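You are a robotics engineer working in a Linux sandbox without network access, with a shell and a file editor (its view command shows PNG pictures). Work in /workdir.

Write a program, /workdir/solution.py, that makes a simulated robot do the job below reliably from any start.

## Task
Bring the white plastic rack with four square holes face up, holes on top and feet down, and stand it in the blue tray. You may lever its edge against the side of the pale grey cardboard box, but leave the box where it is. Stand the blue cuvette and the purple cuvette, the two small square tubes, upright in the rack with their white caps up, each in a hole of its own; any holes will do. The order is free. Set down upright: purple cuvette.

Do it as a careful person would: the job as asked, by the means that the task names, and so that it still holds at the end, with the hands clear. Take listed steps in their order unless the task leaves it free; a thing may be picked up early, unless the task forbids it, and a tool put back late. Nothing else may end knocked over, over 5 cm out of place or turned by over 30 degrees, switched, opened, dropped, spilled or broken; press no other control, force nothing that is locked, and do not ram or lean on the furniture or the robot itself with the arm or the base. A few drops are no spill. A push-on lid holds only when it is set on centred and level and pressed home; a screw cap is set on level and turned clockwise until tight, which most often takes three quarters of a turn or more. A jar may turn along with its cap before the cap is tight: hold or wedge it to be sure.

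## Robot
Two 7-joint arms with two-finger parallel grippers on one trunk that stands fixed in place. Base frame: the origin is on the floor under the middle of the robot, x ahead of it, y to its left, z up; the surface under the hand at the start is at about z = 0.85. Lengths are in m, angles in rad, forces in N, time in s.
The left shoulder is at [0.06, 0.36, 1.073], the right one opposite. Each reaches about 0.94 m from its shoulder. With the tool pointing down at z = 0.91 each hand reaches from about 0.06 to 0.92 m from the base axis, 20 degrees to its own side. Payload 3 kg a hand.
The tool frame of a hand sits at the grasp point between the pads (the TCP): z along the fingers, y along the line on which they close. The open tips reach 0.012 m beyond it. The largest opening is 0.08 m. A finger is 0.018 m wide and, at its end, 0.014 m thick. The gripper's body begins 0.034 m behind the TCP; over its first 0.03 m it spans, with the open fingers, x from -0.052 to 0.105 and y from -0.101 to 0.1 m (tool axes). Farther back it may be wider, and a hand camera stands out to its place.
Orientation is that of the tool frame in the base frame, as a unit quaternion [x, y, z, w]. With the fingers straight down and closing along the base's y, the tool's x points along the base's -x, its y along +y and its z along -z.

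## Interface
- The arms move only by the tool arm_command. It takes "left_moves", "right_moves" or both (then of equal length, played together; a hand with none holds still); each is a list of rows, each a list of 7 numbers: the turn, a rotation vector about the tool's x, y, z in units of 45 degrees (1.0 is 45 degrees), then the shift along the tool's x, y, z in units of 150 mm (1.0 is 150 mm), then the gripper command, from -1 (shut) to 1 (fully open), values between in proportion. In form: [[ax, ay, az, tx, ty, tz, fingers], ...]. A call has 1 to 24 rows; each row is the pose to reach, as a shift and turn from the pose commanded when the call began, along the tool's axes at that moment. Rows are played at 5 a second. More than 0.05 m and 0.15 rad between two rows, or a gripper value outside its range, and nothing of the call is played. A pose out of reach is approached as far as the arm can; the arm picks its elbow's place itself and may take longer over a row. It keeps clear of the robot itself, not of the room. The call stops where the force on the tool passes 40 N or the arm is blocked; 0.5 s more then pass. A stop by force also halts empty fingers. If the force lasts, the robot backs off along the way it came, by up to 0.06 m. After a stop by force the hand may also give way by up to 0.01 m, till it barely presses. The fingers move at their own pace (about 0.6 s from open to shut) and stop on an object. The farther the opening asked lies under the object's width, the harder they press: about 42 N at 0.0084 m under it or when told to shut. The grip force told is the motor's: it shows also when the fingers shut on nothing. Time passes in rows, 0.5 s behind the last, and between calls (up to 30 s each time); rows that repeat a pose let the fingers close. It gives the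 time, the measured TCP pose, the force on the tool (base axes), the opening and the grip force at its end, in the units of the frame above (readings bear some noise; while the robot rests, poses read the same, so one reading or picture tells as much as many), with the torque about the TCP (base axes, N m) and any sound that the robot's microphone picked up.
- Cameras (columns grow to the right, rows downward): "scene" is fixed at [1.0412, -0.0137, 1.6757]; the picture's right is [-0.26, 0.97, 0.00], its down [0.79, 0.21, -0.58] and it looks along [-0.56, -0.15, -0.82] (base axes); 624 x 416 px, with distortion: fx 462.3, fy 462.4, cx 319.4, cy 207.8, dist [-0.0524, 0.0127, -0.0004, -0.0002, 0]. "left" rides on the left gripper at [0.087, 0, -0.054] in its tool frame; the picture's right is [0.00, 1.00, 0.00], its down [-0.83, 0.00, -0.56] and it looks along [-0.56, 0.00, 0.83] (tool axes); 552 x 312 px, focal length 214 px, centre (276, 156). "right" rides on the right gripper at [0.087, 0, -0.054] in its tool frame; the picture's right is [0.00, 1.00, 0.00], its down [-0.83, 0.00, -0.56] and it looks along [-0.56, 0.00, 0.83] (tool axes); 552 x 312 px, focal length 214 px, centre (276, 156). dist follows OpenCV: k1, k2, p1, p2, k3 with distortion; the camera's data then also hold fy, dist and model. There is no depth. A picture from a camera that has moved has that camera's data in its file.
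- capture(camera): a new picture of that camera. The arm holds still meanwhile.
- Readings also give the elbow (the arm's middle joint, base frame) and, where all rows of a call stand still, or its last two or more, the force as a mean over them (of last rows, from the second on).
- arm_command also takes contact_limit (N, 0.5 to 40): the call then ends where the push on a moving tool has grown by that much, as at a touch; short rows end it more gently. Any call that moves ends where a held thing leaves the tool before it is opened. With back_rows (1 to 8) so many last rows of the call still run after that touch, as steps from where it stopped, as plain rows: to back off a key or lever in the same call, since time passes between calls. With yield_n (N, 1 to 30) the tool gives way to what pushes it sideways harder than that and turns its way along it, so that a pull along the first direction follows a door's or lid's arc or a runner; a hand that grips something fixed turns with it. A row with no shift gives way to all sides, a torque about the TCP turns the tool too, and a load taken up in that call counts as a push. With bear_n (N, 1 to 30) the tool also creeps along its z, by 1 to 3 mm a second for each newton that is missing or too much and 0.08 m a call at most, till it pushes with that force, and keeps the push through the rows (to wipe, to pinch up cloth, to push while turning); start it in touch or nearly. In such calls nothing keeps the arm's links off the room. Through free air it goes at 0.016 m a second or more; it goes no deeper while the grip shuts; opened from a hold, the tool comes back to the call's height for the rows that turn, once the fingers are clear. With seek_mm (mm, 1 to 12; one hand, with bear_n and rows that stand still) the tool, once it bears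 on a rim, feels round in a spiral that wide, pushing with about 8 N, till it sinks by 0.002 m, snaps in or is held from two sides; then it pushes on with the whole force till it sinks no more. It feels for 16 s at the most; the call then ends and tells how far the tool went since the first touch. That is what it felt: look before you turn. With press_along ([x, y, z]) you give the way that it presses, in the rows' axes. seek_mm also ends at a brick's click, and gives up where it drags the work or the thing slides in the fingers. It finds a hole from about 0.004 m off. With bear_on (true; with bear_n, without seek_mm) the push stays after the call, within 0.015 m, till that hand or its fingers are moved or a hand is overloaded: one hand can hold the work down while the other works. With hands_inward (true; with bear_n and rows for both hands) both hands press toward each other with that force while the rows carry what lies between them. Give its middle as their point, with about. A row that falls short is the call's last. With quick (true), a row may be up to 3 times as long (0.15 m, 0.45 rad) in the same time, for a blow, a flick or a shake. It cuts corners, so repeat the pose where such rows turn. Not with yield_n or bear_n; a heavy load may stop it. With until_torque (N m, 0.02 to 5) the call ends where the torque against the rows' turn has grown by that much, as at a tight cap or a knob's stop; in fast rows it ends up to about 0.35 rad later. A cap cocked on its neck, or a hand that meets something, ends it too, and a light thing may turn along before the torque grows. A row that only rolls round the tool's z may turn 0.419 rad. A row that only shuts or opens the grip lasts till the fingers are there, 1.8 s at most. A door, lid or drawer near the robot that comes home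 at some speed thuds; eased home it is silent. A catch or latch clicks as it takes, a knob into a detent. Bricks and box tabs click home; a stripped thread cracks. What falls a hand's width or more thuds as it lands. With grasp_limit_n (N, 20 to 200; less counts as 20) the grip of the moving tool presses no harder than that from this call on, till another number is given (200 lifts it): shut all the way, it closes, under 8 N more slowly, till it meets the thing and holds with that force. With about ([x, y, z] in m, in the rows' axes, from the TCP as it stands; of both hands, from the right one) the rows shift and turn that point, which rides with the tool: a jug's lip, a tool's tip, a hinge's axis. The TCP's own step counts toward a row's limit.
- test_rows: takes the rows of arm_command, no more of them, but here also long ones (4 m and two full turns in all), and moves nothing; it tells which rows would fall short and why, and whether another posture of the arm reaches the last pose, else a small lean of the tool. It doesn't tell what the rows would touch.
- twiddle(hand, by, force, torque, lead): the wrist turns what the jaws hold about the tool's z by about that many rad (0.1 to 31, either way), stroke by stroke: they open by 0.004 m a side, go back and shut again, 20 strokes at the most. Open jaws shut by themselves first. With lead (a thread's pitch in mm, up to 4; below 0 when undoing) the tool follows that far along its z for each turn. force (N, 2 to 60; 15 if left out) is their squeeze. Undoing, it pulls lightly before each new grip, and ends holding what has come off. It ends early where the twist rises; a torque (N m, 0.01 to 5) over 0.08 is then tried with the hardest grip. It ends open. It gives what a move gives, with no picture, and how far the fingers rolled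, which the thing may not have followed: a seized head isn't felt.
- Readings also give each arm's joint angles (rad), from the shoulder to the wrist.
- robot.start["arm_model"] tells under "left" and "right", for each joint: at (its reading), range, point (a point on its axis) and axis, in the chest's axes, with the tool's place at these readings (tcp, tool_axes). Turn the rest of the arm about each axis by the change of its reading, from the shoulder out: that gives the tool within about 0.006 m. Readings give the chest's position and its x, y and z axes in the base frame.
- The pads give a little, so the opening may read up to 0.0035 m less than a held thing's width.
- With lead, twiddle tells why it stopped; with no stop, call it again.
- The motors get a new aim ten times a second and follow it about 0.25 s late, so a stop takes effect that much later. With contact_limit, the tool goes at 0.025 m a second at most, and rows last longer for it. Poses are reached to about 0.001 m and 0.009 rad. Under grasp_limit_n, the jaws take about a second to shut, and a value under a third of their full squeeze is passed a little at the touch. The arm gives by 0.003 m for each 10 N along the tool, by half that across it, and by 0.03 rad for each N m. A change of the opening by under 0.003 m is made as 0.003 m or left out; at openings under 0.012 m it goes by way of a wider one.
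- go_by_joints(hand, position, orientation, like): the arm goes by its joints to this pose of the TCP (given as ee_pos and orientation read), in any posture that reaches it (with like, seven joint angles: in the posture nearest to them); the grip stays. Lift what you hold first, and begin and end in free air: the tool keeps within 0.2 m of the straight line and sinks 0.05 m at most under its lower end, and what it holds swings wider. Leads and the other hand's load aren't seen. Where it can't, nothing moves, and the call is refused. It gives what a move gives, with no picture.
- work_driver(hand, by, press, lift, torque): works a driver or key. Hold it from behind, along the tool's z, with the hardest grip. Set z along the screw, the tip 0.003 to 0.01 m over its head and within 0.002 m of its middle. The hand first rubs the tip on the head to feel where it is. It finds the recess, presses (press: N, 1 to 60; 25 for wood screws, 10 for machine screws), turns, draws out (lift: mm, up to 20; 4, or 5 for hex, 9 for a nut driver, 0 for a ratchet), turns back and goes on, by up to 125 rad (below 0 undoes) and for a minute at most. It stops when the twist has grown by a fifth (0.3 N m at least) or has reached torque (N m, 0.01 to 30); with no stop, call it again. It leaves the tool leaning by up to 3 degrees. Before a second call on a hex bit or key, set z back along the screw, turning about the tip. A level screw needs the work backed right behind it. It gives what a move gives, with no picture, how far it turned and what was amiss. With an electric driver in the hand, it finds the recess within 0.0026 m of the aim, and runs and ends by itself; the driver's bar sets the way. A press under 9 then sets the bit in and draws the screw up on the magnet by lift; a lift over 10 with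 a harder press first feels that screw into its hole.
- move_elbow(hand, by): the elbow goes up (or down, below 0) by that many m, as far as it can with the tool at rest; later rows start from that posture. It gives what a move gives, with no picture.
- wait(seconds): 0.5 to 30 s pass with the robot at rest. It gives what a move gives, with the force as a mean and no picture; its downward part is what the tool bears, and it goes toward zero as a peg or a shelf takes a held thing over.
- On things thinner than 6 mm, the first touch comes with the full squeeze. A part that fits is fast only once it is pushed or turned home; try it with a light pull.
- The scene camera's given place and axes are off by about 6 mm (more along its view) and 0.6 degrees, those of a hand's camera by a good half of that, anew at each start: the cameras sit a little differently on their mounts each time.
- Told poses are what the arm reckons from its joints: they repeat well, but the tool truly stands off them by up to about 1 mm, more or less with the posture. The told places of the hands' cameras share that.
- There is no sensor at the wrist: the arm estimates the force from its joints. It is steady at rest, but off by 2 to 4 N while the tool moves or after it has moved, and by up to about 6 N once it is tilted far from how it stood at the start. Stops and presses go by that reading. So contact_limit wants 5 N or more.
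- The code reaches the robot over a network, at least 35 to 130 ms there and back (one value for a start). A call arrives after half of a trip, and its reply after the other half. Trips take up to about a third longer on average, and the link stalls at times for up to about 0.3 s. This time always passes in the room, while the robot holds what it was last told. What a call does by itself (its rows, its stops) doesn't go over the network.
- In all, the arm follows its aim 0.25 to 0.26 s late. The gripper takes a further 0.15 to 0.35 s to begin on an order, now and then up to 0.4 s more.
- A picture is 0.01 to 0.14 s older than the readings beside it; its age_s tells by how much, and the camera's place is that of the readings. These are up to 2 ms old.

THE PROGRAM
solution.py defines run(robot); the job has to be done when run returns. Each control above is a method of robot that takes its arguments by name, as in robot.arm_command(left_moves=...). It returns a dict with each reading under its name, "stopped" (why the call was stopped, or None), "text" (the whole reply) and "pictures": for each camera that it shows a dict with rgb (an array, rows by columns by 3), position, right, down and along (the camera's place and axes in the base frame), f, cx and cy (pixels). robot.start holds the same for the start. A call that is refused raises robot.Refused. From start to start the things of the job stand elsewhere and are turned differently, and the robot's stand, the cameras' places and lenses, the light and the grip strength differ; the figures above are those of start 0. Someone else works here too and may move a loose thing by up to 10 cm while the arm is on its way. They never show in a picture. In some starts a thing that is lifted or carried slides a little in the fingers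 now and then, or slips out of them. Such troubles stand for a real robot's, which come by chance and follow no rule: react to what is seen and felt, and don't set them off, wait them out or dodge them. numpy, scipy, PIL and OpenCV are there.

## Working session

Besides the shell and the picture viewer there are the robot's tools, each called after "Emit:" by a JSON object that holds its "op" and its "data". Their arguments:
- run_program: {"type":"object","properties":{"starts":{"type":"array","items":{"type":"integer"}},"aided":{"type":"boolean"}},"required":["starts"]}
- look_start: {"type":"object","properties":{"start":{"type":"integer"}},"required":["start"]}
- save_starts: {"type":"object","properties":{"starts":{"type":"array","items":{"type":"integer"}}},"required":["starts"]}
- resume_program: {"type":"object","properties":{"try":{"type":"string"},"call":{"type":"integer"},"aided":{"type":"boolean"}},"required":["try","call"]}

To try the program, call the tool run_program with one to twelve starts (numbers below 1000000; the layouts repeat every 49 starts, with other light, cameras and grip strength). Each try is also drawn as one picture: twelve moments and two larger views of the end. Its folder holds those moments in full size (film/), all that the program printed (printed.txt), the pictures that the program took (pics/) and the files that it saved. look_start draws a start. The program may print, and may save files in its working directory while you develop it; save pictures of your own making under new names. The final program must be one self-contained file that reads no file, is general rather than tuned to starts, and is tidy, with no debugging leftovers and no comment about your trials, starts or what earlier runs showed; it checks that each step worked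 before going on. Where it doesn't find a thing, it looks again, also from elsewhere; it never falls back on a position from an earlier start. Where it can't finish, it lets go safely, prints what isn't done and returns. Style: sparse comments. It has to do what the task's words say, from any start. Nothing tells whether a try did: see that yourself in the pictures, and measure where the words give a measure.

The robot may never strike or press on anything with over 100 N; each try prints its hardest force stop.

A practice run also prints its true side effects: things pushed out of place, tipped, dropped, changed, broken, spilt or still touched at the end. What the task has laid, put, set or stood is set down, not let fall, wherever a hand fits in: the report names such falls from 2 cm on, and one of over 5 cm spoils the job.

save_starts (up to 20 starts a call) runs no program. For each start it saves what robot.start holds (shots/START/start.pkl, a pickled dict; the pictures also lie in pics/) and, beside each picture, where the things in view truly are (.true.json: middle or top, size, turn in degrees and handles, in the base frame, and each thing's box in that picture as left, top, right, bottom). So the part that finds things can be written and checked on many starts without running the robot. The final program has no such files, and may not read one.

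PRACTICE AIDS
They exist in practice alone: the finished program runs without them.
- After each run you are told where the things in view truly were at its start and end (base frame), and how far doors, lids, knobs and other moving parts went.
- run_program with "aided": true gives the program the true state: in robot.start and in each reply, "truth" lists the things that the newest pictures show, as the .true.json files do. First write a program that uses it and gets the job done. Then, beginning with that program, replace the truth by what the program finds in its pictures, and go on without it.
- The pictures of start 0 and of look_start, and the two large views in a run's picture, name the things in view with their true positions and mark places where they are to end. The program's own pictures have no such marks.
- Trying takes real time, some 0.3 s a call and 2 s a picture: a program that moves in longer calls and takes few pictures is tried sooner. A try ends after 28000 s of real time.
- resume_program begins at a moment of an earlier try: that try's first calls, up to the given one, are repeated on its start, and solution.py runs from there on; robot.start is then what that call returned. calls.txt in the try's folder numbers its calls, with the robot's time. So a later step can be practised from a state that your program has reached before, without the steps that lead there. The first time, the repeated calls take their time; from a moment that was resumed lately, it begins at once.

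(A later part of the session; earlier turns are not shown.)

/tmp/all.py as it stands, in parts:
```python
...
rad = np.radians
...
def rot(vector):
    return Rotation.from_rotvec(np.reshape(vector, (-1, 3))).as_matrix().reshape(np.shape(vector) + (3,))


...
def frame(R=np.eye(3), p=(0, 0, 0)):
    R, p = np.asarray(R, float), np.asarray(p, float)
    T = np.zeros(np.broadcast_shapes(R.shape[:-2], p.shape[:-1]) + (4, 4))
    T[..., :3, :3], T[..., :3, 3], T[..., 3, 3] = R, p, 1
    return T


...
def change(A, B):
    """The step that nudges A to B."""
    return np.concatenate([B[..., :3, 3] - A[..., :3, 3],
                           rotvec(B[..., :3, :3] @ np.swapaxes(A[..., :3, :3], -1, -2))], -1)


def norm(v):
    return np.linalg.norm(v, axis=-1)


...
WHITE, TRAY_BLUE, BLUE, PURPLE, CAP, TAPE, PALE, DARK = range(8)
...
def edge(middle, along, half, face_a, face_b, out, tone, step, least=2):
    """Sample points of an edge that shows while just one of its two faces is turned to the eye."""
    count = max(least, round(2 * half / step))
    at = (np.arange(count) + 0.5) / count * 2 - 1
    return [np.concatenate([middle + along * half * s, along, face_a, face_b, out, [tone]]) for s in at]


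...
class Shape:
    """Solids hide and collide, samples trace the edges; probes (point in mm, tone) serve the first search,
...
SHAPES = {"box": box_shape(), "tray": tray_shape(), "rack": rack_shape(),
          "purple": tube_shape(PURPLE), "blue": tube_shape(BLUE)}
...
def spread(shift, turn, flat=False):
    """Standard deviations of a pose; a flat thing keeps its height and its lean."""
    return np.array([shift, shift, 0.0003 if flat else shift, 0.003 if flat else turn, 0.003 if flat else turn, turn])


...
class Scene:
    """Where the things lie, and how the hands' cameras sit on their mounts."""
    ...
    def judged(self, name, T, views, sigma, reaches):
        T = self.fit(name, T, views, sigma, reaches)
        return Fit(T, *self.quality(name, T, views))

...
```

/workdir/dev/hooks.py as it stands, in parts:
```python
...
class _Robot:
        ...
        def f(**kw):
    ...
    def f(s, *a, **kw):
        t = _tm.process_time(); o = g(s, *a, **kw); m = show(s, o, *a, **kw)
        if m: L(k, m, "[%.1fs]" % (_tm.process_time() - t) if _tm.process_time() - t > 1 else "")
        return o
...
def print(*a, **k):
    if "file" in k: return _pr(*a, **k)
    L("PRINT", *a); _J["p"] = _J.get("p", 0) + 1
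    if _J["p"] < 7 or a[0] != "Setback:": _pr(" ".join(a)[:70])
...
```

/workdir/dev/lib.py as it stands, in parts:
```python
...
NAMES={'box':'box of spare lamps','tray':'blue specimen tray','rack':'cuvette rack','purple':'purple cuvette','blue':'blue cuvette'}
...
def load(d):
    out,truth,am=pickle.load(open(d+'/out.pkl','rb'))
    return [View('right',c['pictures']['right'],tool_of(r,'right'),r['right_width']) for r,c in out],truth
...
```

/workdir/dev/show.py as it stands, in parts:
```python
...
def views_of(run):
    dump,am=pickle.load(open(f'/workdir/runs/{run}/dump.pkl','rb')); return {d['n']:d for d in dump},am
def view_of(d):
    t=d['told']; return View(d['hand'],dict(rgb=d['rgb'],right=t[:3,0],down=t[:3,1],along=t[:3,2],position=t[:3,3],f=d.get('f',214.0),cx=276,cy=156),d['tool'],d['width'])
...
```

```bash
cd /workdir; grep -v refit runs/009_start38/log.txt | cut -c1-210 | head -50
```

```text
  17.2 c016 seek box 4v (850.3 -197.3 909.0|x 0.01 -1.00 0.00 z 0.00 0.00 1.00) q0.68/301 ERR[-0.7  2.7 -1. ] tilt0 
  17.2 c016 seek tray 4v (666.9 -59.8 857.7|x 0.17 0.99 -0.00 z -0.00 0.00 1.00) q0.99/408 ERR[-1.1  0.2 -0.3] tilt0 
  17.2 c016 seek rack 4v (725.0 -312.2 859.5|x 0.60 -0.80 -0.00 z -0.00 0.00 -1.00) q0.97/328 ERR[ 1.  -0.2 -0.5] tilt180 [2.5s]
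  17.2 c016 seek purple 4v (579.6 -244.1 856.2|x 0.00 1.00 -0.00 z -0.00 0.00 1.00) q0.95/240 ERR[-0.4 -0.1  0.2] tilt89 
  17.2 c016 seek blue 4v (559.3 -123.7 856.3|x -0.01 1.00 -0.00 z 0.00 0.00 1.00) q0.92/240 ERR[-0.7  0.3  0.3] tilt89 
  17.2 c016 identify 4v missing [] box:0.99/301 tray:0.99/408 rack:0.96/328 ERR[ 1.  -0.3 -0.7] tilt180 purple:0.95/240 ERR[-0.4 -0.2 -0.1] tilt89 blue:0.92/240 ERR[-0.8  0.2  0.2] tilt89 undone ['rack', 'purpl
  28.2 c022 calibrate [ 1.8 -1.8  0.9 -5.2 -0.4  7.3] [-1.7  1.7  0.1 -4.8  1.   5.1] 
  28.2 c023 plan_pick right rack at (724.8 -312.5 859.4|x 0.60 -0.80 -0.01 z -0.00 0.00 -1.00) tool (658.5 -272.4 872.5|x -0.80 -0.60 0.00 z -0.00 0.00 -1.00) grip (-29.0 -72.0 12.7|x 0.00 -1.00 0.00 z 0.00 -0.
  30.8 c026 seek rack 1v (718.2 -397.7 901.8|x -0.80 0.40 0.44 z -0.60 -0.45 -0.66) q0.78/43 ERR[-38.8   8.3  41.8] tilt180 
  30.8 c026 PRINT Setback: the rack is not seen where it was
  39.5 c036 seek rack 3v (757.9 -405.9 859.6|x 0.61 -0.80 -0.00 z -0.00 -0.00 -1.00) q0.91/233 ERR[ 0.9  0.1 -0.4] tilt180 [2.0s]
  39.5 c036 identify 3v missing [] box:0.97/106 tray:0.78/145 rack:0.91/233 ERR[ 0.9  0.1 -0.4] tilt180 purple:0.94/172 ERR[-0.7  0.1  0.4] tilt89 blue:0.92/68 ERR[-0.6 -0.1  0.4] tilt89 undone ['rack', 'purple
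  39.5 c037 plan_pick right rack at (757.9 -405.9 859.6|x 0.61 -0.80 -0.00 z -0.00 -0.00 -1.00) tool (758.1 -406.3 864.5|x 0.60 -0.79 -0.09 z -0.05 0.07 -1.00) grip (-0.0 0.0 5.0|x 1.00 -0.00 -0.09 z 0.09 -0.00
  43.8 c040    arm_command right {'contact_limit': 9} z0.8633 w0.0497 0.1 [-2.2, 0.2, 2.6] []
  48.3 c043    arm_command right {'grasp_limit_n': 40} z0.8639 w0.0320 28.6 [-1.9, 1.3, 0.1] []
  51.6 c045 in_hand rack (-0.7 0.1 4.0|x 1.00 0.01 -0.09 z 0.09 0.00 1.00) d[-0.1  0.1 -0.7] r[ 0.  -0.3  0.4] q0.76/45 ERR[ 0.2 -0.3 -0.4] tilt180 
  51.6 c046 plan_place right air (551.7 -280.0 1020.0|x 0.00 0.00 -1.00 z -0.34 0.94 0.00) tool (553.1 -283.6 1018.9|x -0.02 0.08 -1.00 z -0.34 0.94 0.09) top 1.019 
  57.0 c048 in_hand rack (5.2 -0.5 -13.1|x 0.94 -0.01 -0.35 z 0.35 0.00 0.94) d[  5.9  -0.6 -17.1] r[-0.4 15.8 -0.6] q0.69/39 ERR[  5.8 -14.4  -6.7] tilt90 
  57.0 c062 plan_pick left rack at (557.8 -295.4 1012.3|x 0.10 -0.25 -0.96 z -0.33 0.90 -0.27) NONE [1.7s]
  57.0 c062 PRINT Setback: the left hand cannot take the rack
  65.0 c065 in_hand rack (5.2 -0.5 -13.0|x 0.93 -0.01 -0.36 z 0.36 0.00 0.93) d[ 0.  -0.   0.1] r[ 0.   0.2 -0. ] q0.66/39 ERR[-5.4 -1.7 17. ] tilt175 
  68.1 c068 in_hand rack (5.5 -0.5 -12.2|x 0.93 -0.01 -0.37 z 0.37 0.00 0.93) d[0.3 0.  0.8] r[-0.   0.6  0. ] q0.14/39 ERR[-0.9 -6.5 16.1] tilt175 
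  71.4 c071 in_hand rack (5.4 -0.6 -12.6|x 0.93 -0.01 -0.36 z 0.36 0.00 0.93) d[ 0.2 -0.   0.5] r[ 0.1  0.3 -0. ] q0.10/39 ERR[ 4.7 -4.1 16.6] tilt174 
  71.4 c071 identify 3v missing [] box:0.83/15 tray:0.67/16 purple:0.00/0 ERR[-0.7  0.1  0.4] tilt89 blue:0.00/0 ERR[-0.6 -0.1  0.4] tilt89 undone ['rack', 'purple', 'blue'] 
  71.4 c072 plan_place right air (551.7 -280.0 1020.0|x 0.00 0.00 -1.00 z -0.34 0.94 0.00) tool (547.7 -270.4 1029.5|x -0.13 0.33 -0.93 z -0.31 0.88 0.36) top 1.030 
  76.4 c074 in_hand rack (5.1 -0.5 -13.2|x 0.93 -0.01 -0.36 z 0.36 0.00 0.93) d[-0.1 -0.  -0.2] r[ 0.1 -0.1 -0.1] q0.00/0 ERR[  5.4 -12.2 -11.2] tilt75 
  76.4 c088 plan_pick left rack at (551.3 -280.0 1020.8|x -0.00 0.00 -1.00 z -0.35 0.94 0.00) NONE [1.6s]
  76.4 c088 PRINT Setback: the left hand cannot take the rack
  85.2 c092 in_hand rack (5.1 -0.5 -13.2|x 0.93 -0.01 -0.36 z 0.36 0.00 0.93) d[-0.1 -0.  -0.2] r[-0.1  0.1  0. ] q0.65/39 ERR[-6.  -2.5 16.7] tilt175 
  88.4 c095 in_hand rack (-1.8 0.0 4.9|x 1.00 -0.01 -0.06 z 0.06 0.02 1.00) d[-7.   0.6 18.1] r[ -1.1 -17.4  -0. ] q0.69/49 ERR[ 0.9  0.4 -1.4] tilt174 
  91.5 c098 in_hand rack (-2.0 -0.2 5.1|x 1.00 -0.01 -0.06 z 0.06 0.02 1.00) d[-0.1 -0.3  0.2] r[0.  0.1 0.1] q0.68/48 ERR[-0.3  0.7 -2. ] tilt175 
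  91.5 c098 identify 3v missing [] box:0.93/40 tray:0.86/93 purple:0.00/0 ERR[-0.7  0.1  0.4] tilt89 blue:0.82/19 ERR[-0.6 -0.1  0.4] tilt89 undone ['rack', 'purple', 'blue'] 
  91.5 c099   test: right hand would fall short: row 21, 22, 23, 24 (row 21: joint 2, 7 at its end (1 is at the shoulder); short by 0.001 m and 0.995 rad; another posture of the ar
  91.5 c099 way_to NONE (553.7 -284.6 1022.3|x -0.01 0.06 1.00 z -0.36 0.93 -0.06) q[-2.1 -0.1  2.2  2.2  0.2  0.9 -2.4] 
  91.5 c100 plan_place right air (551.7 -280.0 1070.0|x 0.00 0.00 -1.00 z -0.34 0.94 0.00) tool (553.0 -284.8 1067.7|x -0.03 0.06 -1.00 z -0.32 0.95 0.06) top 1.068 
  96.1 c102 in_hand rack (6.2 -0.7 -13.6|x 0.93 -0.01 -0.36 z 0.36 0.00 0.93) d[  8.2  -0.4 -18.7] r[ 1.  17.2 -0.3] q0.69/39 ERR[  6.5 -15.4  -8.8] tilt91 
  96.1 c113 plan_pick left rack at (557.5 -297.4 1060.2|x 0.09 -0.27 -0.96 z -0.32 0.90 -0.29) NONE [1.3s]
  96.1 c113 PRINT Setback: the left hand cannot take the rack
 103.6 c116 in_hand rack (6.2 -0.6 -13.5|x 0.93 -0.01 -0.36 z 0.36 0.00 0.93) d[0. 0. 0.] r[-0.   0.1  0. ] q0.63/38 ERR[-6.5 -2.9 16.9] tilt175 
 106.8 c119 in_hand rack (-1.7 0.1 4.8|x 1.00 -0.01 -0.06 z 0.06 0.02 1.00) d[-8.   0.8 18.3] r[ -0.6 -17.3   0.3] q0.70/48 ERR[ 0.2  0.4 -1.4] tilt175 
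 109.9 c122 in_hand rack (-1.8 -0.3 5.2|x 1.00 -0.01 -0.07 z 0.07 0.02 1.00) d[-0.  -0.4  0.4] r[-0.2  0.1 -0. ] q0.65/47 ERR[-0.7  1.3 -1.4] tilt175 
 109.9 c122 identify 3v missing [] box:0.94/47 tray:0.84/96 purple:0.70/8 ERR[-0.7  0.1  0.4] tilt89 blue:0.71/9 ERR[-0.6 -0.1  0.4] tilt89 undone ['rack', 'purple', 'blue'] 
 109.9 c123   test: right hand would fall short: row 21, 22, 23, 24 (row 21: joint 2, 7 at its end (1 is at the shoulder); short by 0.001 m and 0.995 rad; another posture of the ar
 109.9 c123 way_to NONE (553.8 -284.6 1022.1|x -0.02 0.06 1.00 z -0.36 0.93 -0.07) q[-1.7 -0.7  1.6  2.2  0.8  1.1 -2.8] 
 109.9 c124 plan_place right air (551.7 -280.0 1020.0|x 0.00 0.00 -1.00 z 0.00 1.00 0.00) tool (551.3 -285.1 1017.9|x -0.01 0.07 -1.00 z 0.02 1.00 0.07) top 1.018 
 114.9 c126 in_hand rack (-1.5 -0.1 5.2|x 1.00 -0.01 -0.06 z 0.06 0.02 1.00) d[0.3 0.2 0. ] r[-0.  -0.1  0. ] q0.18/48 ERR[0.1 1.8 0.5] tilt92 
 114.9 c127 plan_pick left rack at (551.3 -280.2 1019.7|x -0.00 -0.00 -1.00 z -0.00 1.00 -0.00) tool (551.3 -275.3 1055.0|x 0.00 -0.26 0.97 z 0.00 -0.97 -0.26) grip (-32.8 0.0 13.8|x -0.97 0.00 0.26 z -0.26 -0.
 122.2 c130 in_hand rack (5.4 -0.9 -12.8|x 0.93 -0.02 -0.36 z 0.36 -0.00 0.93) d[  7.2  -0.6 -18. ] r[ 1.  17.1 -0.9] q0.69/39 ERR[  0.5 -15.8  -7.6] tilt92 
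 122.2 c131 in_hand rack (5.4 -0.9 -12.9|x 0.93 -0.02 -0.36 z 0.36 -0.00 0.93) d[-0.   0.  -0.1] r[ 0.  0. -0.] q0.69/39 ERR[  0.5 -15.8  -7.6] tilt92 
 122.2 c134 plan_pick left rack at (551.5 -297.8 1011.4|x 0.01 -0.30 -0.95 z 0.01 0.95 -0.30) NONE 
```

```bash
cd /workdir; export OMP_NUM_THREADS=1; python3 dev/show.py /tmp/m.png 3 009_start7 35m 61m 65m 85m 96m 103m 106m 009_start38 48m 95m
```

```text
(no output)
```

View /tmp/m.png

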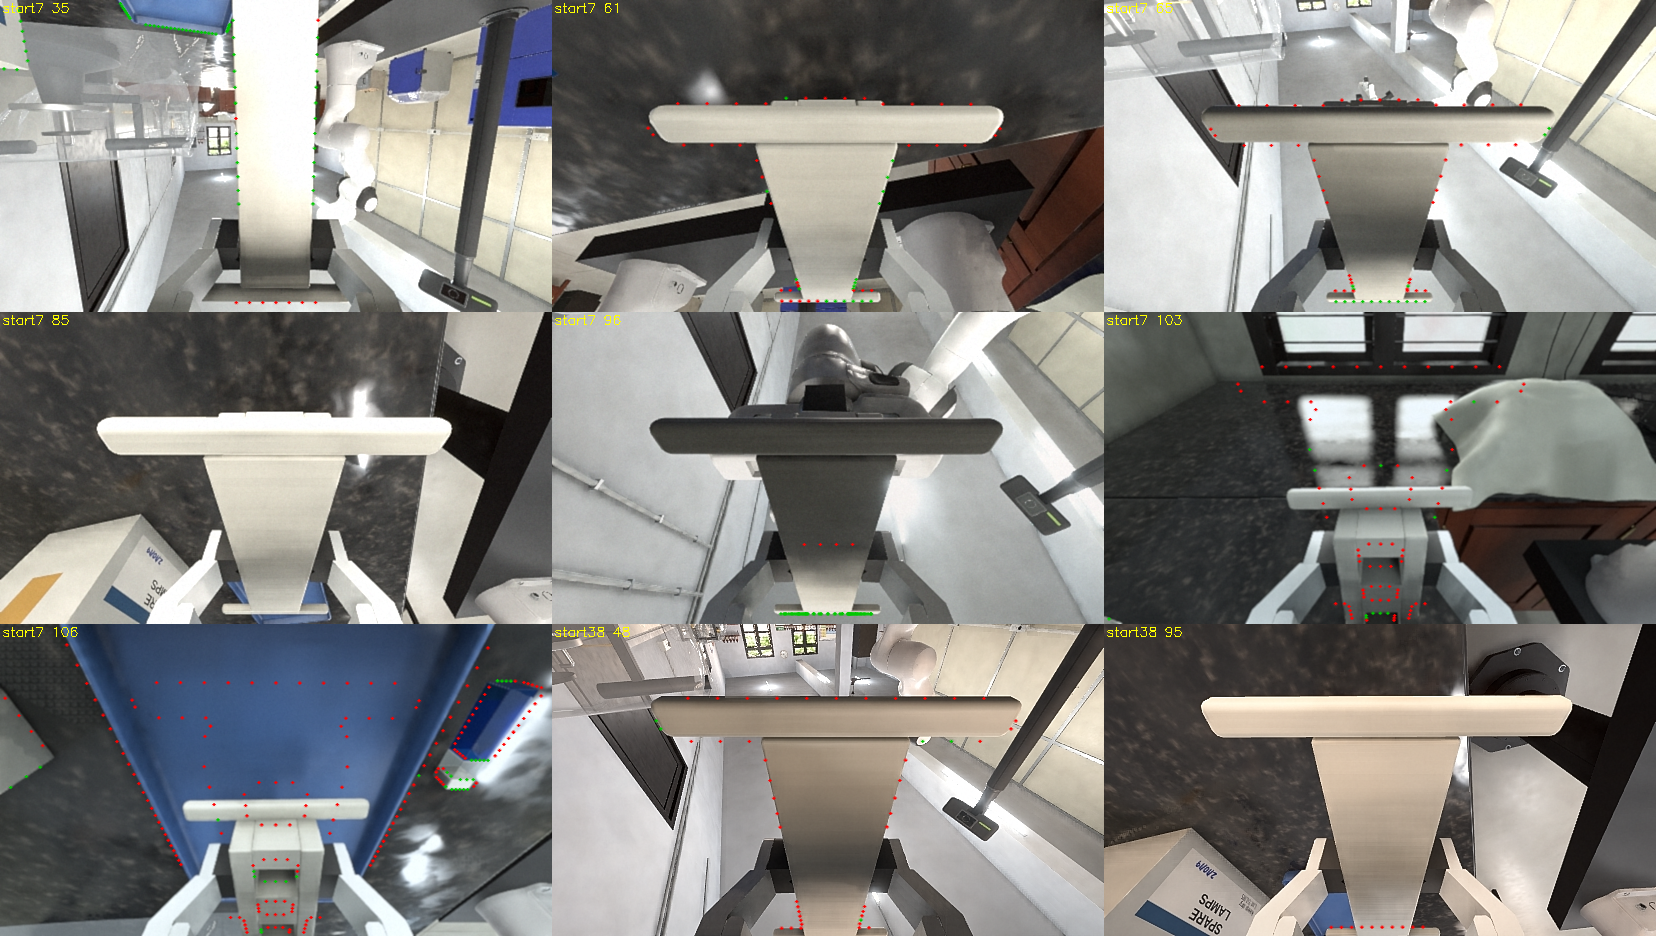

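```bash
cd /workdir; export OMP_NUM_THREADS=1; python3 - <<'E'
import pickle
d,_=pickle.load(open('/workdir/runs/009_start7/dump.pkl','rb')); print([x['n'] for x in d])
E
grep -v refit runs/009_start38/log.txt | cut -c1-200 | tail -8; grep -v refit runs/009_start6/log.txt | grep -B7 -A8 Setback | cut -c1-200; cat dev/t_hand.py; python3 dev/show.py /tmp/m.png 3 009_start7 45m 49m 53m 157m 122m 161m
```

```text
[6, 9, 13, 16, 19, 22, 25, 31, 35, 47, 50, 53, 56, 61, 65, 82, 85, 88, 92, 96, 103, 106, 110, 114, 122, 128, 131, 135, 139, 142, 149, 152, 155, 157, 161, 169, 172, 175, 178, 182, 185, 189, 197, 200, 203, 207, 214, 219, 223, 227, 230, 235, 238, 241, 245, 251, 254, 257]
 416.5 c510 PRINT Setback: the left hand cannot take the rack
 416.5 c510 PRINT Not done: rack, purple, blue
 416.5 c512    arm_command right {} z0.9804 w0.0320 29.2 [-5.6, 6.6, -0.8] ['stops so far: 1']
 421.2 c513    arm_command right {'contact_limit': 6} z0.9581 w0.0320 29.2 [-5.2, 5.9, 0.3] ['stops so far: 1', "stopped in row 7 (right hand): the force on the tool changed by as much as was asked; t
 423.2 c514    arm_command right {} z0.9581 w0.0500 0.0 [-5.1, 5.9, 0.0] ['stops so far: 1']
 425.2 c515    arm_command right {} z0.9586 w0.0500 0.1 [-5.8, 8.2, 1.7] ['right hand out of reach, approached as far as the arm can: row 3 (row 3: joint 1 at its end (1 is at the shoulder); short by 
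 426.4 c517    arm_command right {} z1.2208 w0.0500 0.1 [-0.2, -0.4, 0.3] ['stops so far: 1']
 431.9 c518    arm_command right {} z1.2197 w0.0500 0.1 [-1.0, 0.9, 0.5] ['stops so far: 1']
 106.1 c078 plan_place right bench (541.2 -100.0 876.0|x 0.00 0.00 1.00 z -0.50 -0.87 0.00) tool (537.2 -107.8 932.8|x 0.21 0.37 0.90 z 0.45 0.78 -0.43) top 0.963 
 111.5 c080 in_hand blue (-15.6 -0.4 17.9|x 0.90 0.00 -0.44 z -0.44 -0.00 -0.90) d[0.3 0.1 0.7] r[0.  0.4 0.1] q0.67/22 ERR[ 0.8 -0.4  0.4] tilt2 
 111.5 c081    arm_command right {'contact_limit': 9} z0.9221 w0.0124 24.2 [-0.4, -0.3, -2.4] ['right hand out of reach, approached as far as the arm can: row 4 (row 4: joint 6, 7 at its end (1 is at 
 113.1 c082    arm_command right {} z0.9185 w0.0124 23.6 [-0.6, -0.5, -2.2] ['right hand out of reach, approached as far as the arm can: row 1 (row 1: joint 6, 7 at its end (1 is at the shoulder); sho
 114.8 c084 in_hand blue (-15.5 -0.2 18.0|x 0.90 0.00 -0.43 z -0.43 0.00 -0.90) d[0.  0.2 0. ] r[ 0.  -0.   0.1] q0.67/22 ERR[0.4 0.  0.2] tilt2 
 114.8 c085    arm_command right {'contact_limit': 6} z0.9131 w0.0124 23.0 [-0.6, 0.4, -2.8] ['right hand out of reach, approached as far as the arm can: row 1 (row 1: joint 6, 7 at its end (1 is at t
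 115.9 c085 lower 15.3 
 115.9 c085 PRINT Setback: the blue does not come down on its place
 117.0 c087   test: right hand would fall short: row 18, 19, 20, 21, 22, 23, 24 (row 18: joint 2, 7 at its end (1 is at the shoulder); short by 0.002 m and 2.269 rad; another postu
 117.0 c087 way_to NONE (472.3 -125.2 980.0|x -0.97 -0.26 0.00 z 0.00 0.00 -1.00) q[-0.9  0.8  1.   2.6 -0.9 -0.5 -3.5] 
 117.0 c088   test: right hand would fall short: row 18, 19, 20, 21, 22, 23, 24 (row 18: joint 2, 7 at its end (1 is at the shoulder); short by 0.004 m and 2.251 rad; another postu
 117.0 c088 way_to NONE (415.5 -140.4 1050.0|x -0.97 -0.26 0.00 z 0.00 0.00 -1.00) q[-0.9  0.8  1.   2.6 -0.9 -0.5 -3.5] 
 117.0 c089   test: right hand would fall short: row 18, 19, 20, 21, 22, 23, 24 (row 18: joint 2, 7 at its end (1 is at the shoulder); short by 0.007 m and 2.269 rad; another postu
 117.0 c089 way_to NONE (334.4 -162.2 1150.0|x -0.97 -0.26 0.00 z 0.00 0.00 -1.00) q[-0.9  0.8  1.   2.6 -0.9 -0.5 -3.5] 
 126.0 c093 in_hand blue (-16.0 -0.6 16.8|x 0.91 0.01 -0.42 z -0.42 -0.00 -0.91) d[-0.5 -0.4 -1.2] r[-0.  -0.6  0.1] q0.80/15 ERR[-0.2  0.1  0.7] tilt65 
 129.2 c096 in_hand blue (-15.8 -0.7 17.2|x 0.90 0.01 -0.44 z -0.44 -0.00 -0.90) d[ 0.2 -0.   0.4] r[0.  0.7 0. ] q0.37/16 ERR[-0.3 -0.6  0.2] tilt65 
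exec(open('/workdir/dev/show.py').read().split("if __name__")[0])
import time
np.set_printoptions(precision=1,suppress=True,linewidth=200)
bad=n=0
for run in sys.argv[1:]:
    D,_=views_of(run); sc=Scene(); last=None
    for k,d in D.items():
        if d['hand'] not in d['held']: last=None; continue
        name,g=d['held'][d['hand']][:2]
        if last is not None: g=last
        sc.mount=d['mount']; v=view_of(d); t0=time.time(); f=sc.in_hand(name,g,v); last=f.pose if f.share>0.4 else g
        t=(d['truth'] or {}).get(NAMES[name]); 
        if not t: continue
        T=d['tool']@last; e=(T[:3,3]-t['centre'])*1000; tilt=np.degrees(np.arccos(T[2,2 if name=='rack' else 0])); n+=1
        if norm(e)>3 or abs(tilt-t['tilt'])>4: bad+=1; print(run,k,name,e,'tilt %.0f/%d'%(tilt,t['tilt']),'q%.2f/%d'%f[1:],'%.1fs'%(time.time()-t0),last[:3,0],last[:3,3]*1000)
print(bad,n)Traceback (most recent call last):
  File "/workdir/dev/show.py", line 11, in <module>
    mark=a.endswith('m'); p=[float(x) for x in a.rstrip('m').split(',')]; d=D[int(p[0])]; S=int(p[5]) if len(p)>5 else 1
                                                                            ~^^^^^^^^^^^
KeyError: 45
```

View /workdir/runs/009_start7/film.png

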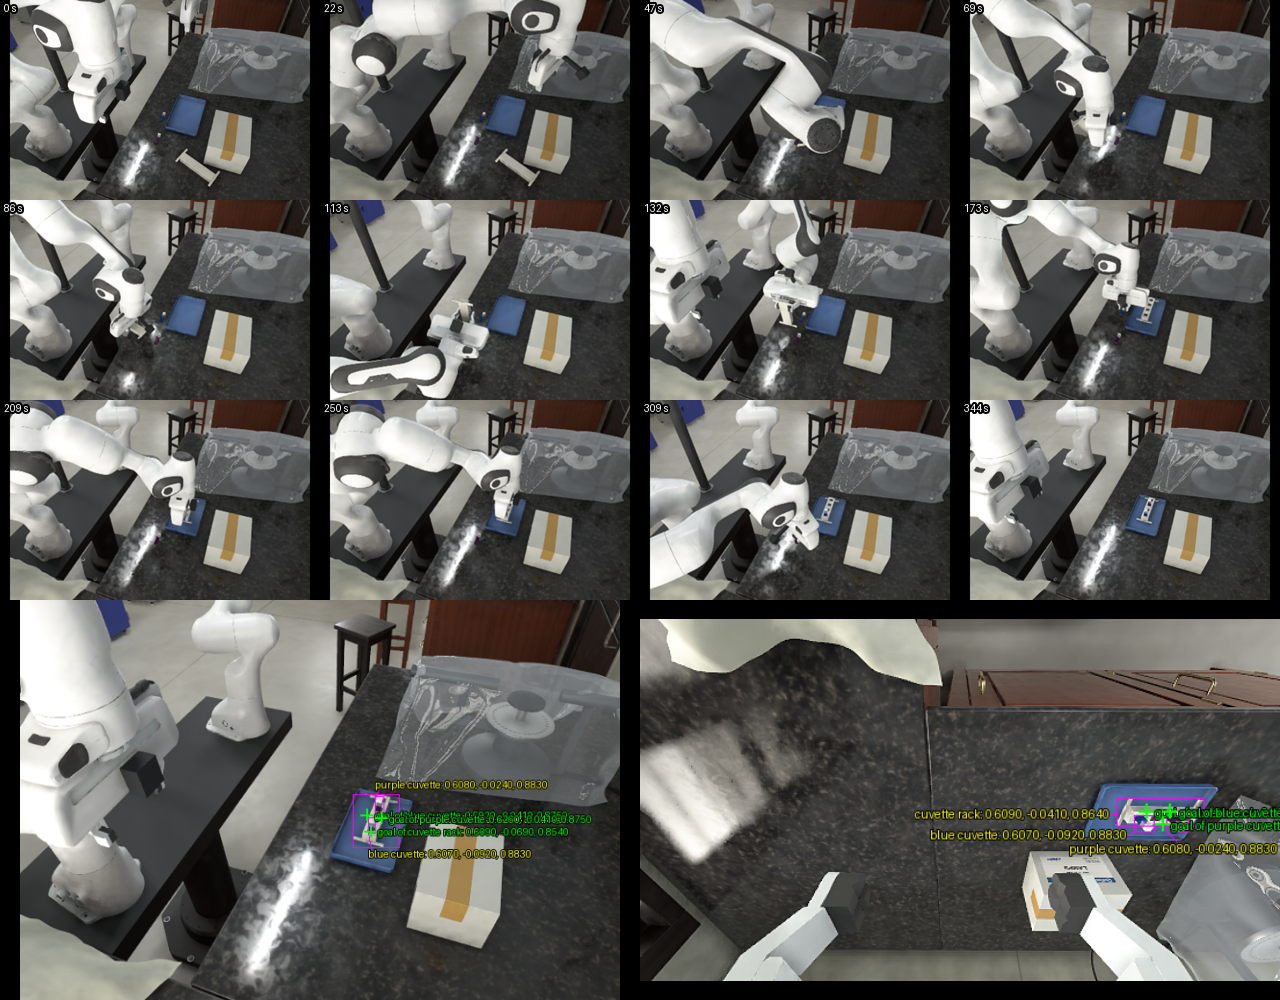

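```bash
cd /workdir; export OMP_NUM_THREADS=1; python3 dev/show.py /tmp/m.png 3 009_start7 47m 50m 53m 157m 122m 161m
```

```text
(no output)
```

View /tmp/m.png

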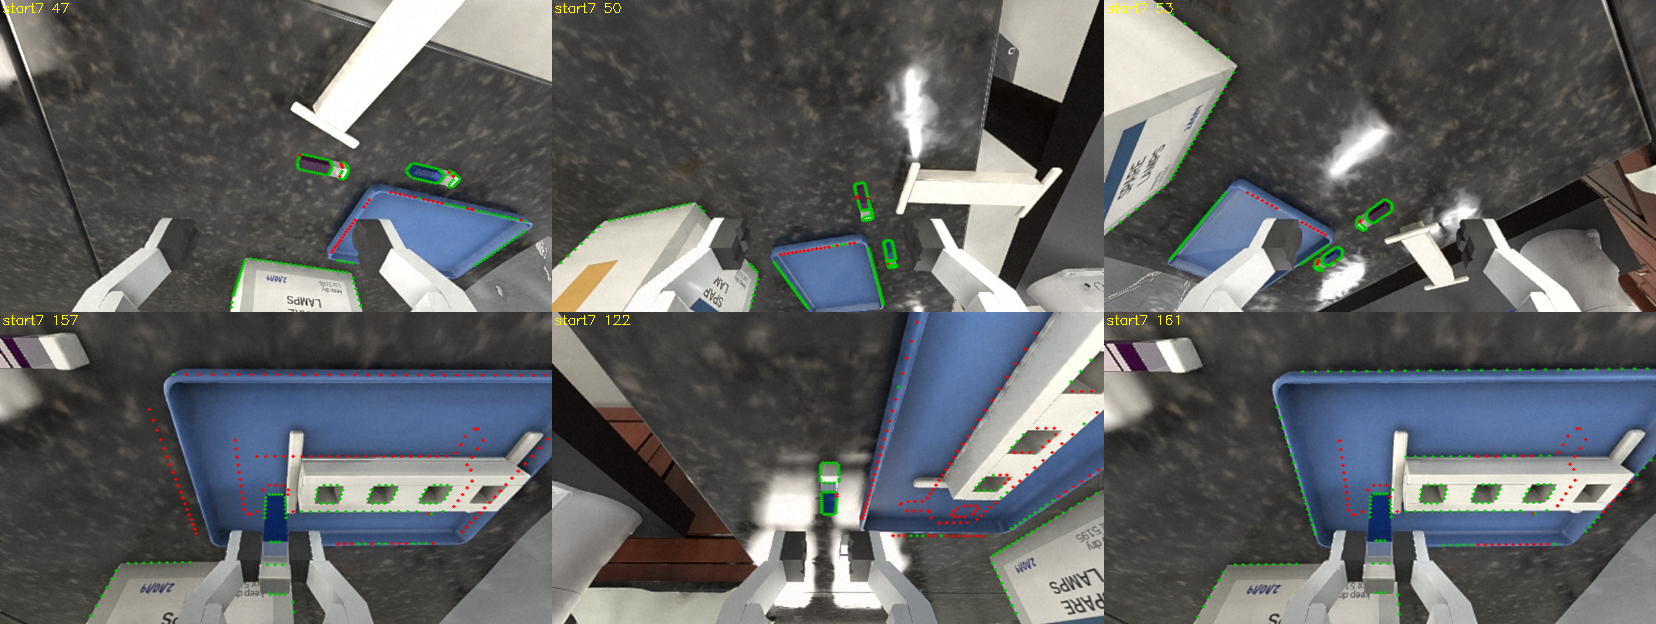

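```bash
cd /workdir; sed -n '/c110 in_hand/,/c118/p;/c161 in_hand/,/c186/p' runs/009_start7/log.txt | cut -c1-190; grep -h "identify" runs/009_start13/log.txt runs/009_start6/log.txt | sed 's/ERR\[[^]]*\] tilt[0-9]*//g' | cut -c1-170; ls runs
```

```text
 140.1 c110 in_hand rack (-0.2 -0.5 5.5|x -1.00 0.00 0.10 z -0.10 -0.00 -1.00) d[ 0.1 -0.5  0.9] r[-0.   0.4 -0. ] q0.12/92 ERR[  0.9 -40.3 -15.9] tilt12 
 140.1 c111    arm_command left {'contact_limit': 6} z0.8684 w0.0319 34.4 [-0.3, -0.9, 0.2] ["stopped in row 11 (left hand): the force on the tool changed by as much as was asked; the comman
 143.2 c111 lower 1.6 
 146.4 c114 refit rack d[-0.7  5.4  0.6] r[-0.3  1.4 -0.3] q0.51/131 ERR[ -1.2 -33.8  -1.2] tilt0 
 152.8 c118   test: right hand would fall short: row 15, 16, 17, 18, 19, 20, 21, 22, 23, 24 (row 15: joint 3, 7 at its end (1 is at the shoulder); short by 0.008 m and 1.431 rad; a
 211.5 c161 in_hand blue (-2.4 0.0 15.7|x -0.04 -0.00 -1.00 z 0.00 -1.00 0.00) d[ 0.1 -0.1 -0.4] r[-0.  -0.3 -0. ] q0.88/26 ERR[ 1.5 -0.3 -1.9] tilt3 
 211.5 c161 refit rack d[-0.2  0.1  0.1] r[ 0.  -0.  -0.3] q0.53/106 ERR[ -0.3 -33.9  -1. ] tilt0 
 213.2 c164    arm_command right {'contact_limit': 6} z0.8941 w0.0129 23.6 [0.5, 1.3, 3.7] []
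 218.2 c164 lower -3.1 
 228.0 c175 seek rack 3v (608.9 -41.3 863.6|x 0.01 1.00 -0.00 z -0.00 0.00 1.00) q0.90/359 ERR[-0.1 -0.3 -0.4] tilt0 [1.9s]
 228.0 c175 seek purple 3v (529.6 -244.0 856.3|x -0.00 1.00 0.00 z 0.00 -0.00 1.00) q0.95/131 ERR[-0.4 -0.   0.3] tilt89 
 228.0 c175 seek blue 3v (606.5 -126.5 880.0|x 0.00 -0.00 1.00 z -1.00 0.01 0.00) q0.88/180 ERR[-0.5 -0.5 -0. ] tilt0 
 228.0 c175 identify 3v missing [] box:0.97/96 tray:0.81/279 rack:0.90/361 ERR[-0.1 -0.3 -0.4] tilt0 blue:0.88/180 ERR[-0.5 -0.5 -0. ] tilt0 purple:0.95/131 ERR[-0.4 -0.   0.3] tilt89 undone
 228.0 c176 plan_pick right blue at (606.5 -126.5 880.0|x 0.00 -0.00 1.00 z -1.00 0.01 0.00) tool (606.5 -126.6 894.0|x -1.00 0.01 0.00 z -0.00 0.00 -1.00) grip (0.0 0.0 14.0|x -0.00 -0.00 -
 236.6 c178 refit blue d[-0.5  0.1  0.1] r[0.  0.  0.5] q0.80/52 ERR[-0.9 -0.4  0.1] tilt0 
 236.6 c179    arm_command right {'contact_limit': 9} z0.8943 w0.0319 0.2 [0.9, 0.2, -0.3] []
 239.7 c180    arm_command right {'grasp_limit_n': 28} z0.8940 w0.0129 23.8 [0.8, -0.1, -0.3] []
 243.5 c182 in_hand blue (-1.1 -0.3 14.3|x -0.01 0.00 -1.00 z 1.00 -0.00 -0.01) d[-0.9 -0.3  0.4] r[ 0.   0.4 -0. ] q0.84/28 ERR[ 0.7 -0.1 -0. ] tilt0 
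 243.5 c183 plan_place right hole (608.3 -92.2 882.7|x -0.00 0.00 1.00 z -1.00 0.01 -0.00) tool (607.0 -92.0 957.0|x -1.00 0.01 -0.01 z 0.01 -0.00 -1.00) top 0.957 
 245.1 c185 in_hand blue (-1.4 -0.4 14.7|x -0.02 0.00 -1.00 z 1.00 -0.00 -0.02) d[-0.3 -0.2  0.4] r[ 0.   0.3 -0. ] q0.80/27 ERR[ 0.5 -0.  -0.7] tilt0 
 245.1 c185 refit rack d[-0.  -0.2 -0.2] r[-0.1 -0.   0.1] q0.94/127 ERR[-0.1 -0.5 -0.5] tilt0 
 245.1 c186    arm_command right {'contact_limit': 9} z0.9190 w0.0129 23.5 [-0.8, 0.0, 0.7] []
  17.1 c015 identify 4v missing [] box:0.94/313 tray:0.97/396 rack:0.86/444  purple:0.84/240  blue:0.95/242  undone ['rack', 'purple', 'blue'] [4.6s]
 127.3 c092 identify 3v missing [] box:0.95/101 tray:0.82/290 purple:0.88/120  rack:0.90/347  blue:0.88/126  undone ['purple'] 
 194.0 c145 identify 3v missing [] box:0.96/100 tray:0.82/289 rack:0.89/310  blue:0.87/126  purple:0.72/126  undone [] 
  18.1 c015 identify 4v missing [] box:0.98/287 tray:0.99/357 rack:0.82/534  purple:0.86/240  blue:0.94/240  undone ['rack', 'purple', 'blue'] [4.7s]
 131.7 c099 identify 3v missing [] box:0.93/42 tray:0.73/136 purple:0.91/169  rack:0.82/207  undone ['purple', 'blue'] 
 192.3 c141 identify 3v missing [] box:0.87/74 tray:0.94/269 purple:0.71/8  rack:0.86/357  blue:0.82/126  undone ['purple'] 
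 259.9 c192 identify 3v missing [] box:0.93/73 tray:0.95/266 rack:0.84/329  blue:0.82/126  purple:0.78/118  undone [] 
004_start37
005_start0
006_start1
006_start13
006_start22
006_start23
006_start26
006_start29
006_start32
006_start38
006_start5
006_start7
007_start0
008_start1
008_start2
008_start3
008_start4
008_start5
008_start6
009_start13
009_start38
009_start6
009_start7
```

```bash
cd /workdir; export OMP_NUM_THREADS=1; cat > dev/t_tray.py <<'E'
exec(open('/workdir/dev/show.py').read().split("if __name__")[0])
np.set_printoptions(precision=2,suppress=True,linewidth=200)
data=[]
for run in sys.argv[1:]:
    D,_=views_of(run)
    for k,d in list(D.items())[::2]:
        t=(d['truth'] or {}).get(NAMES['tray'])
        if t and 'tray' in d['pose'] and not d['held'] and norm(change(np.eye(4),d['mount']['right']))>0:
            data.append((view_of(d),d,frame(rot(Z*rad(t['yaw'])),t['centre'])))
def shape(zb,inset,old=False):
    solids=SHAPES['tray'].solids; samples=[]
    for side, reach, half in ((X, 0.11, 0.056), (-X, 0.11, 0.056), (Y, 0.07, 0.096), (-Y, 0.07, 0.096)):
        samples += edge(side * reach + 0.0075 * Z, np.cross(Z, side), half, Z, 0*Z if old else side, side+Z*(not old), TRAY_BLUE, 0.006)
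        if not old: samples += edge(side * (reach-inset) + zb * Z, np.cross(Z, side), half, side, -Z, side-Z, TRAY_BLUE, 0.006)
    return Shape(list(solids),samples,[],(0.008,),0.008,0,2.5)
for a in [(0,0,True),(-0.008,0),(-0.007,0),(-0.006,0),(-0.005,0),(-0.007,0.001),(-0.006,0.001)]:
    SHAPES['tray']=shape(*a); q=[];e=[]
    for v,d,T in data:
        sc=Scene(); sc.mount=d['mount']; sc.pose=dict(d['pose']); T0=d['pose']['tray']
        T=frame(T0[:3,:3],T[:3,3]); f=sc.judged('tray',T,[v],spread(0.003,0.02,True),(4,2.5,2))
        if f.count>30: q.append(f.share); e.append(norm(f.pose[:2,3]-T[:2,3])*1000)
    print(a,len(q),np.percentile(q,[2,10,50]),np.percentile(e,[50,90,98]))
E
python3 dev/t_tray.py 008_start1 008_start3 008_start4 009_start7 009_start13 009_start6
```

```text
(0, 0, True) 44 [0.54 0.62 0.91] [1.16 2.17 2.83]
(-0.008, 0) 44 [0.64 0.83 0.94] [1.37 3.87 5.59]
(-0.007, 0) 44 [0.82 0.89 0.94] [1.3  3.27 4.64]
(-0.006, 0) 40 [0.86 0.89 0.95] [1.06 2.42 2.84]
(-0.005, 0) 37 [0.87 0.89 0.95] [0.91 1.86 2.52]
(-0.007, 0.001) 40 [0.85 0.91 0.95] [1.08 2.52 2.87]
(-0.006, 0.001) 34 [0.87 0.9  0.95] [1.13 1.74 2.72]
```

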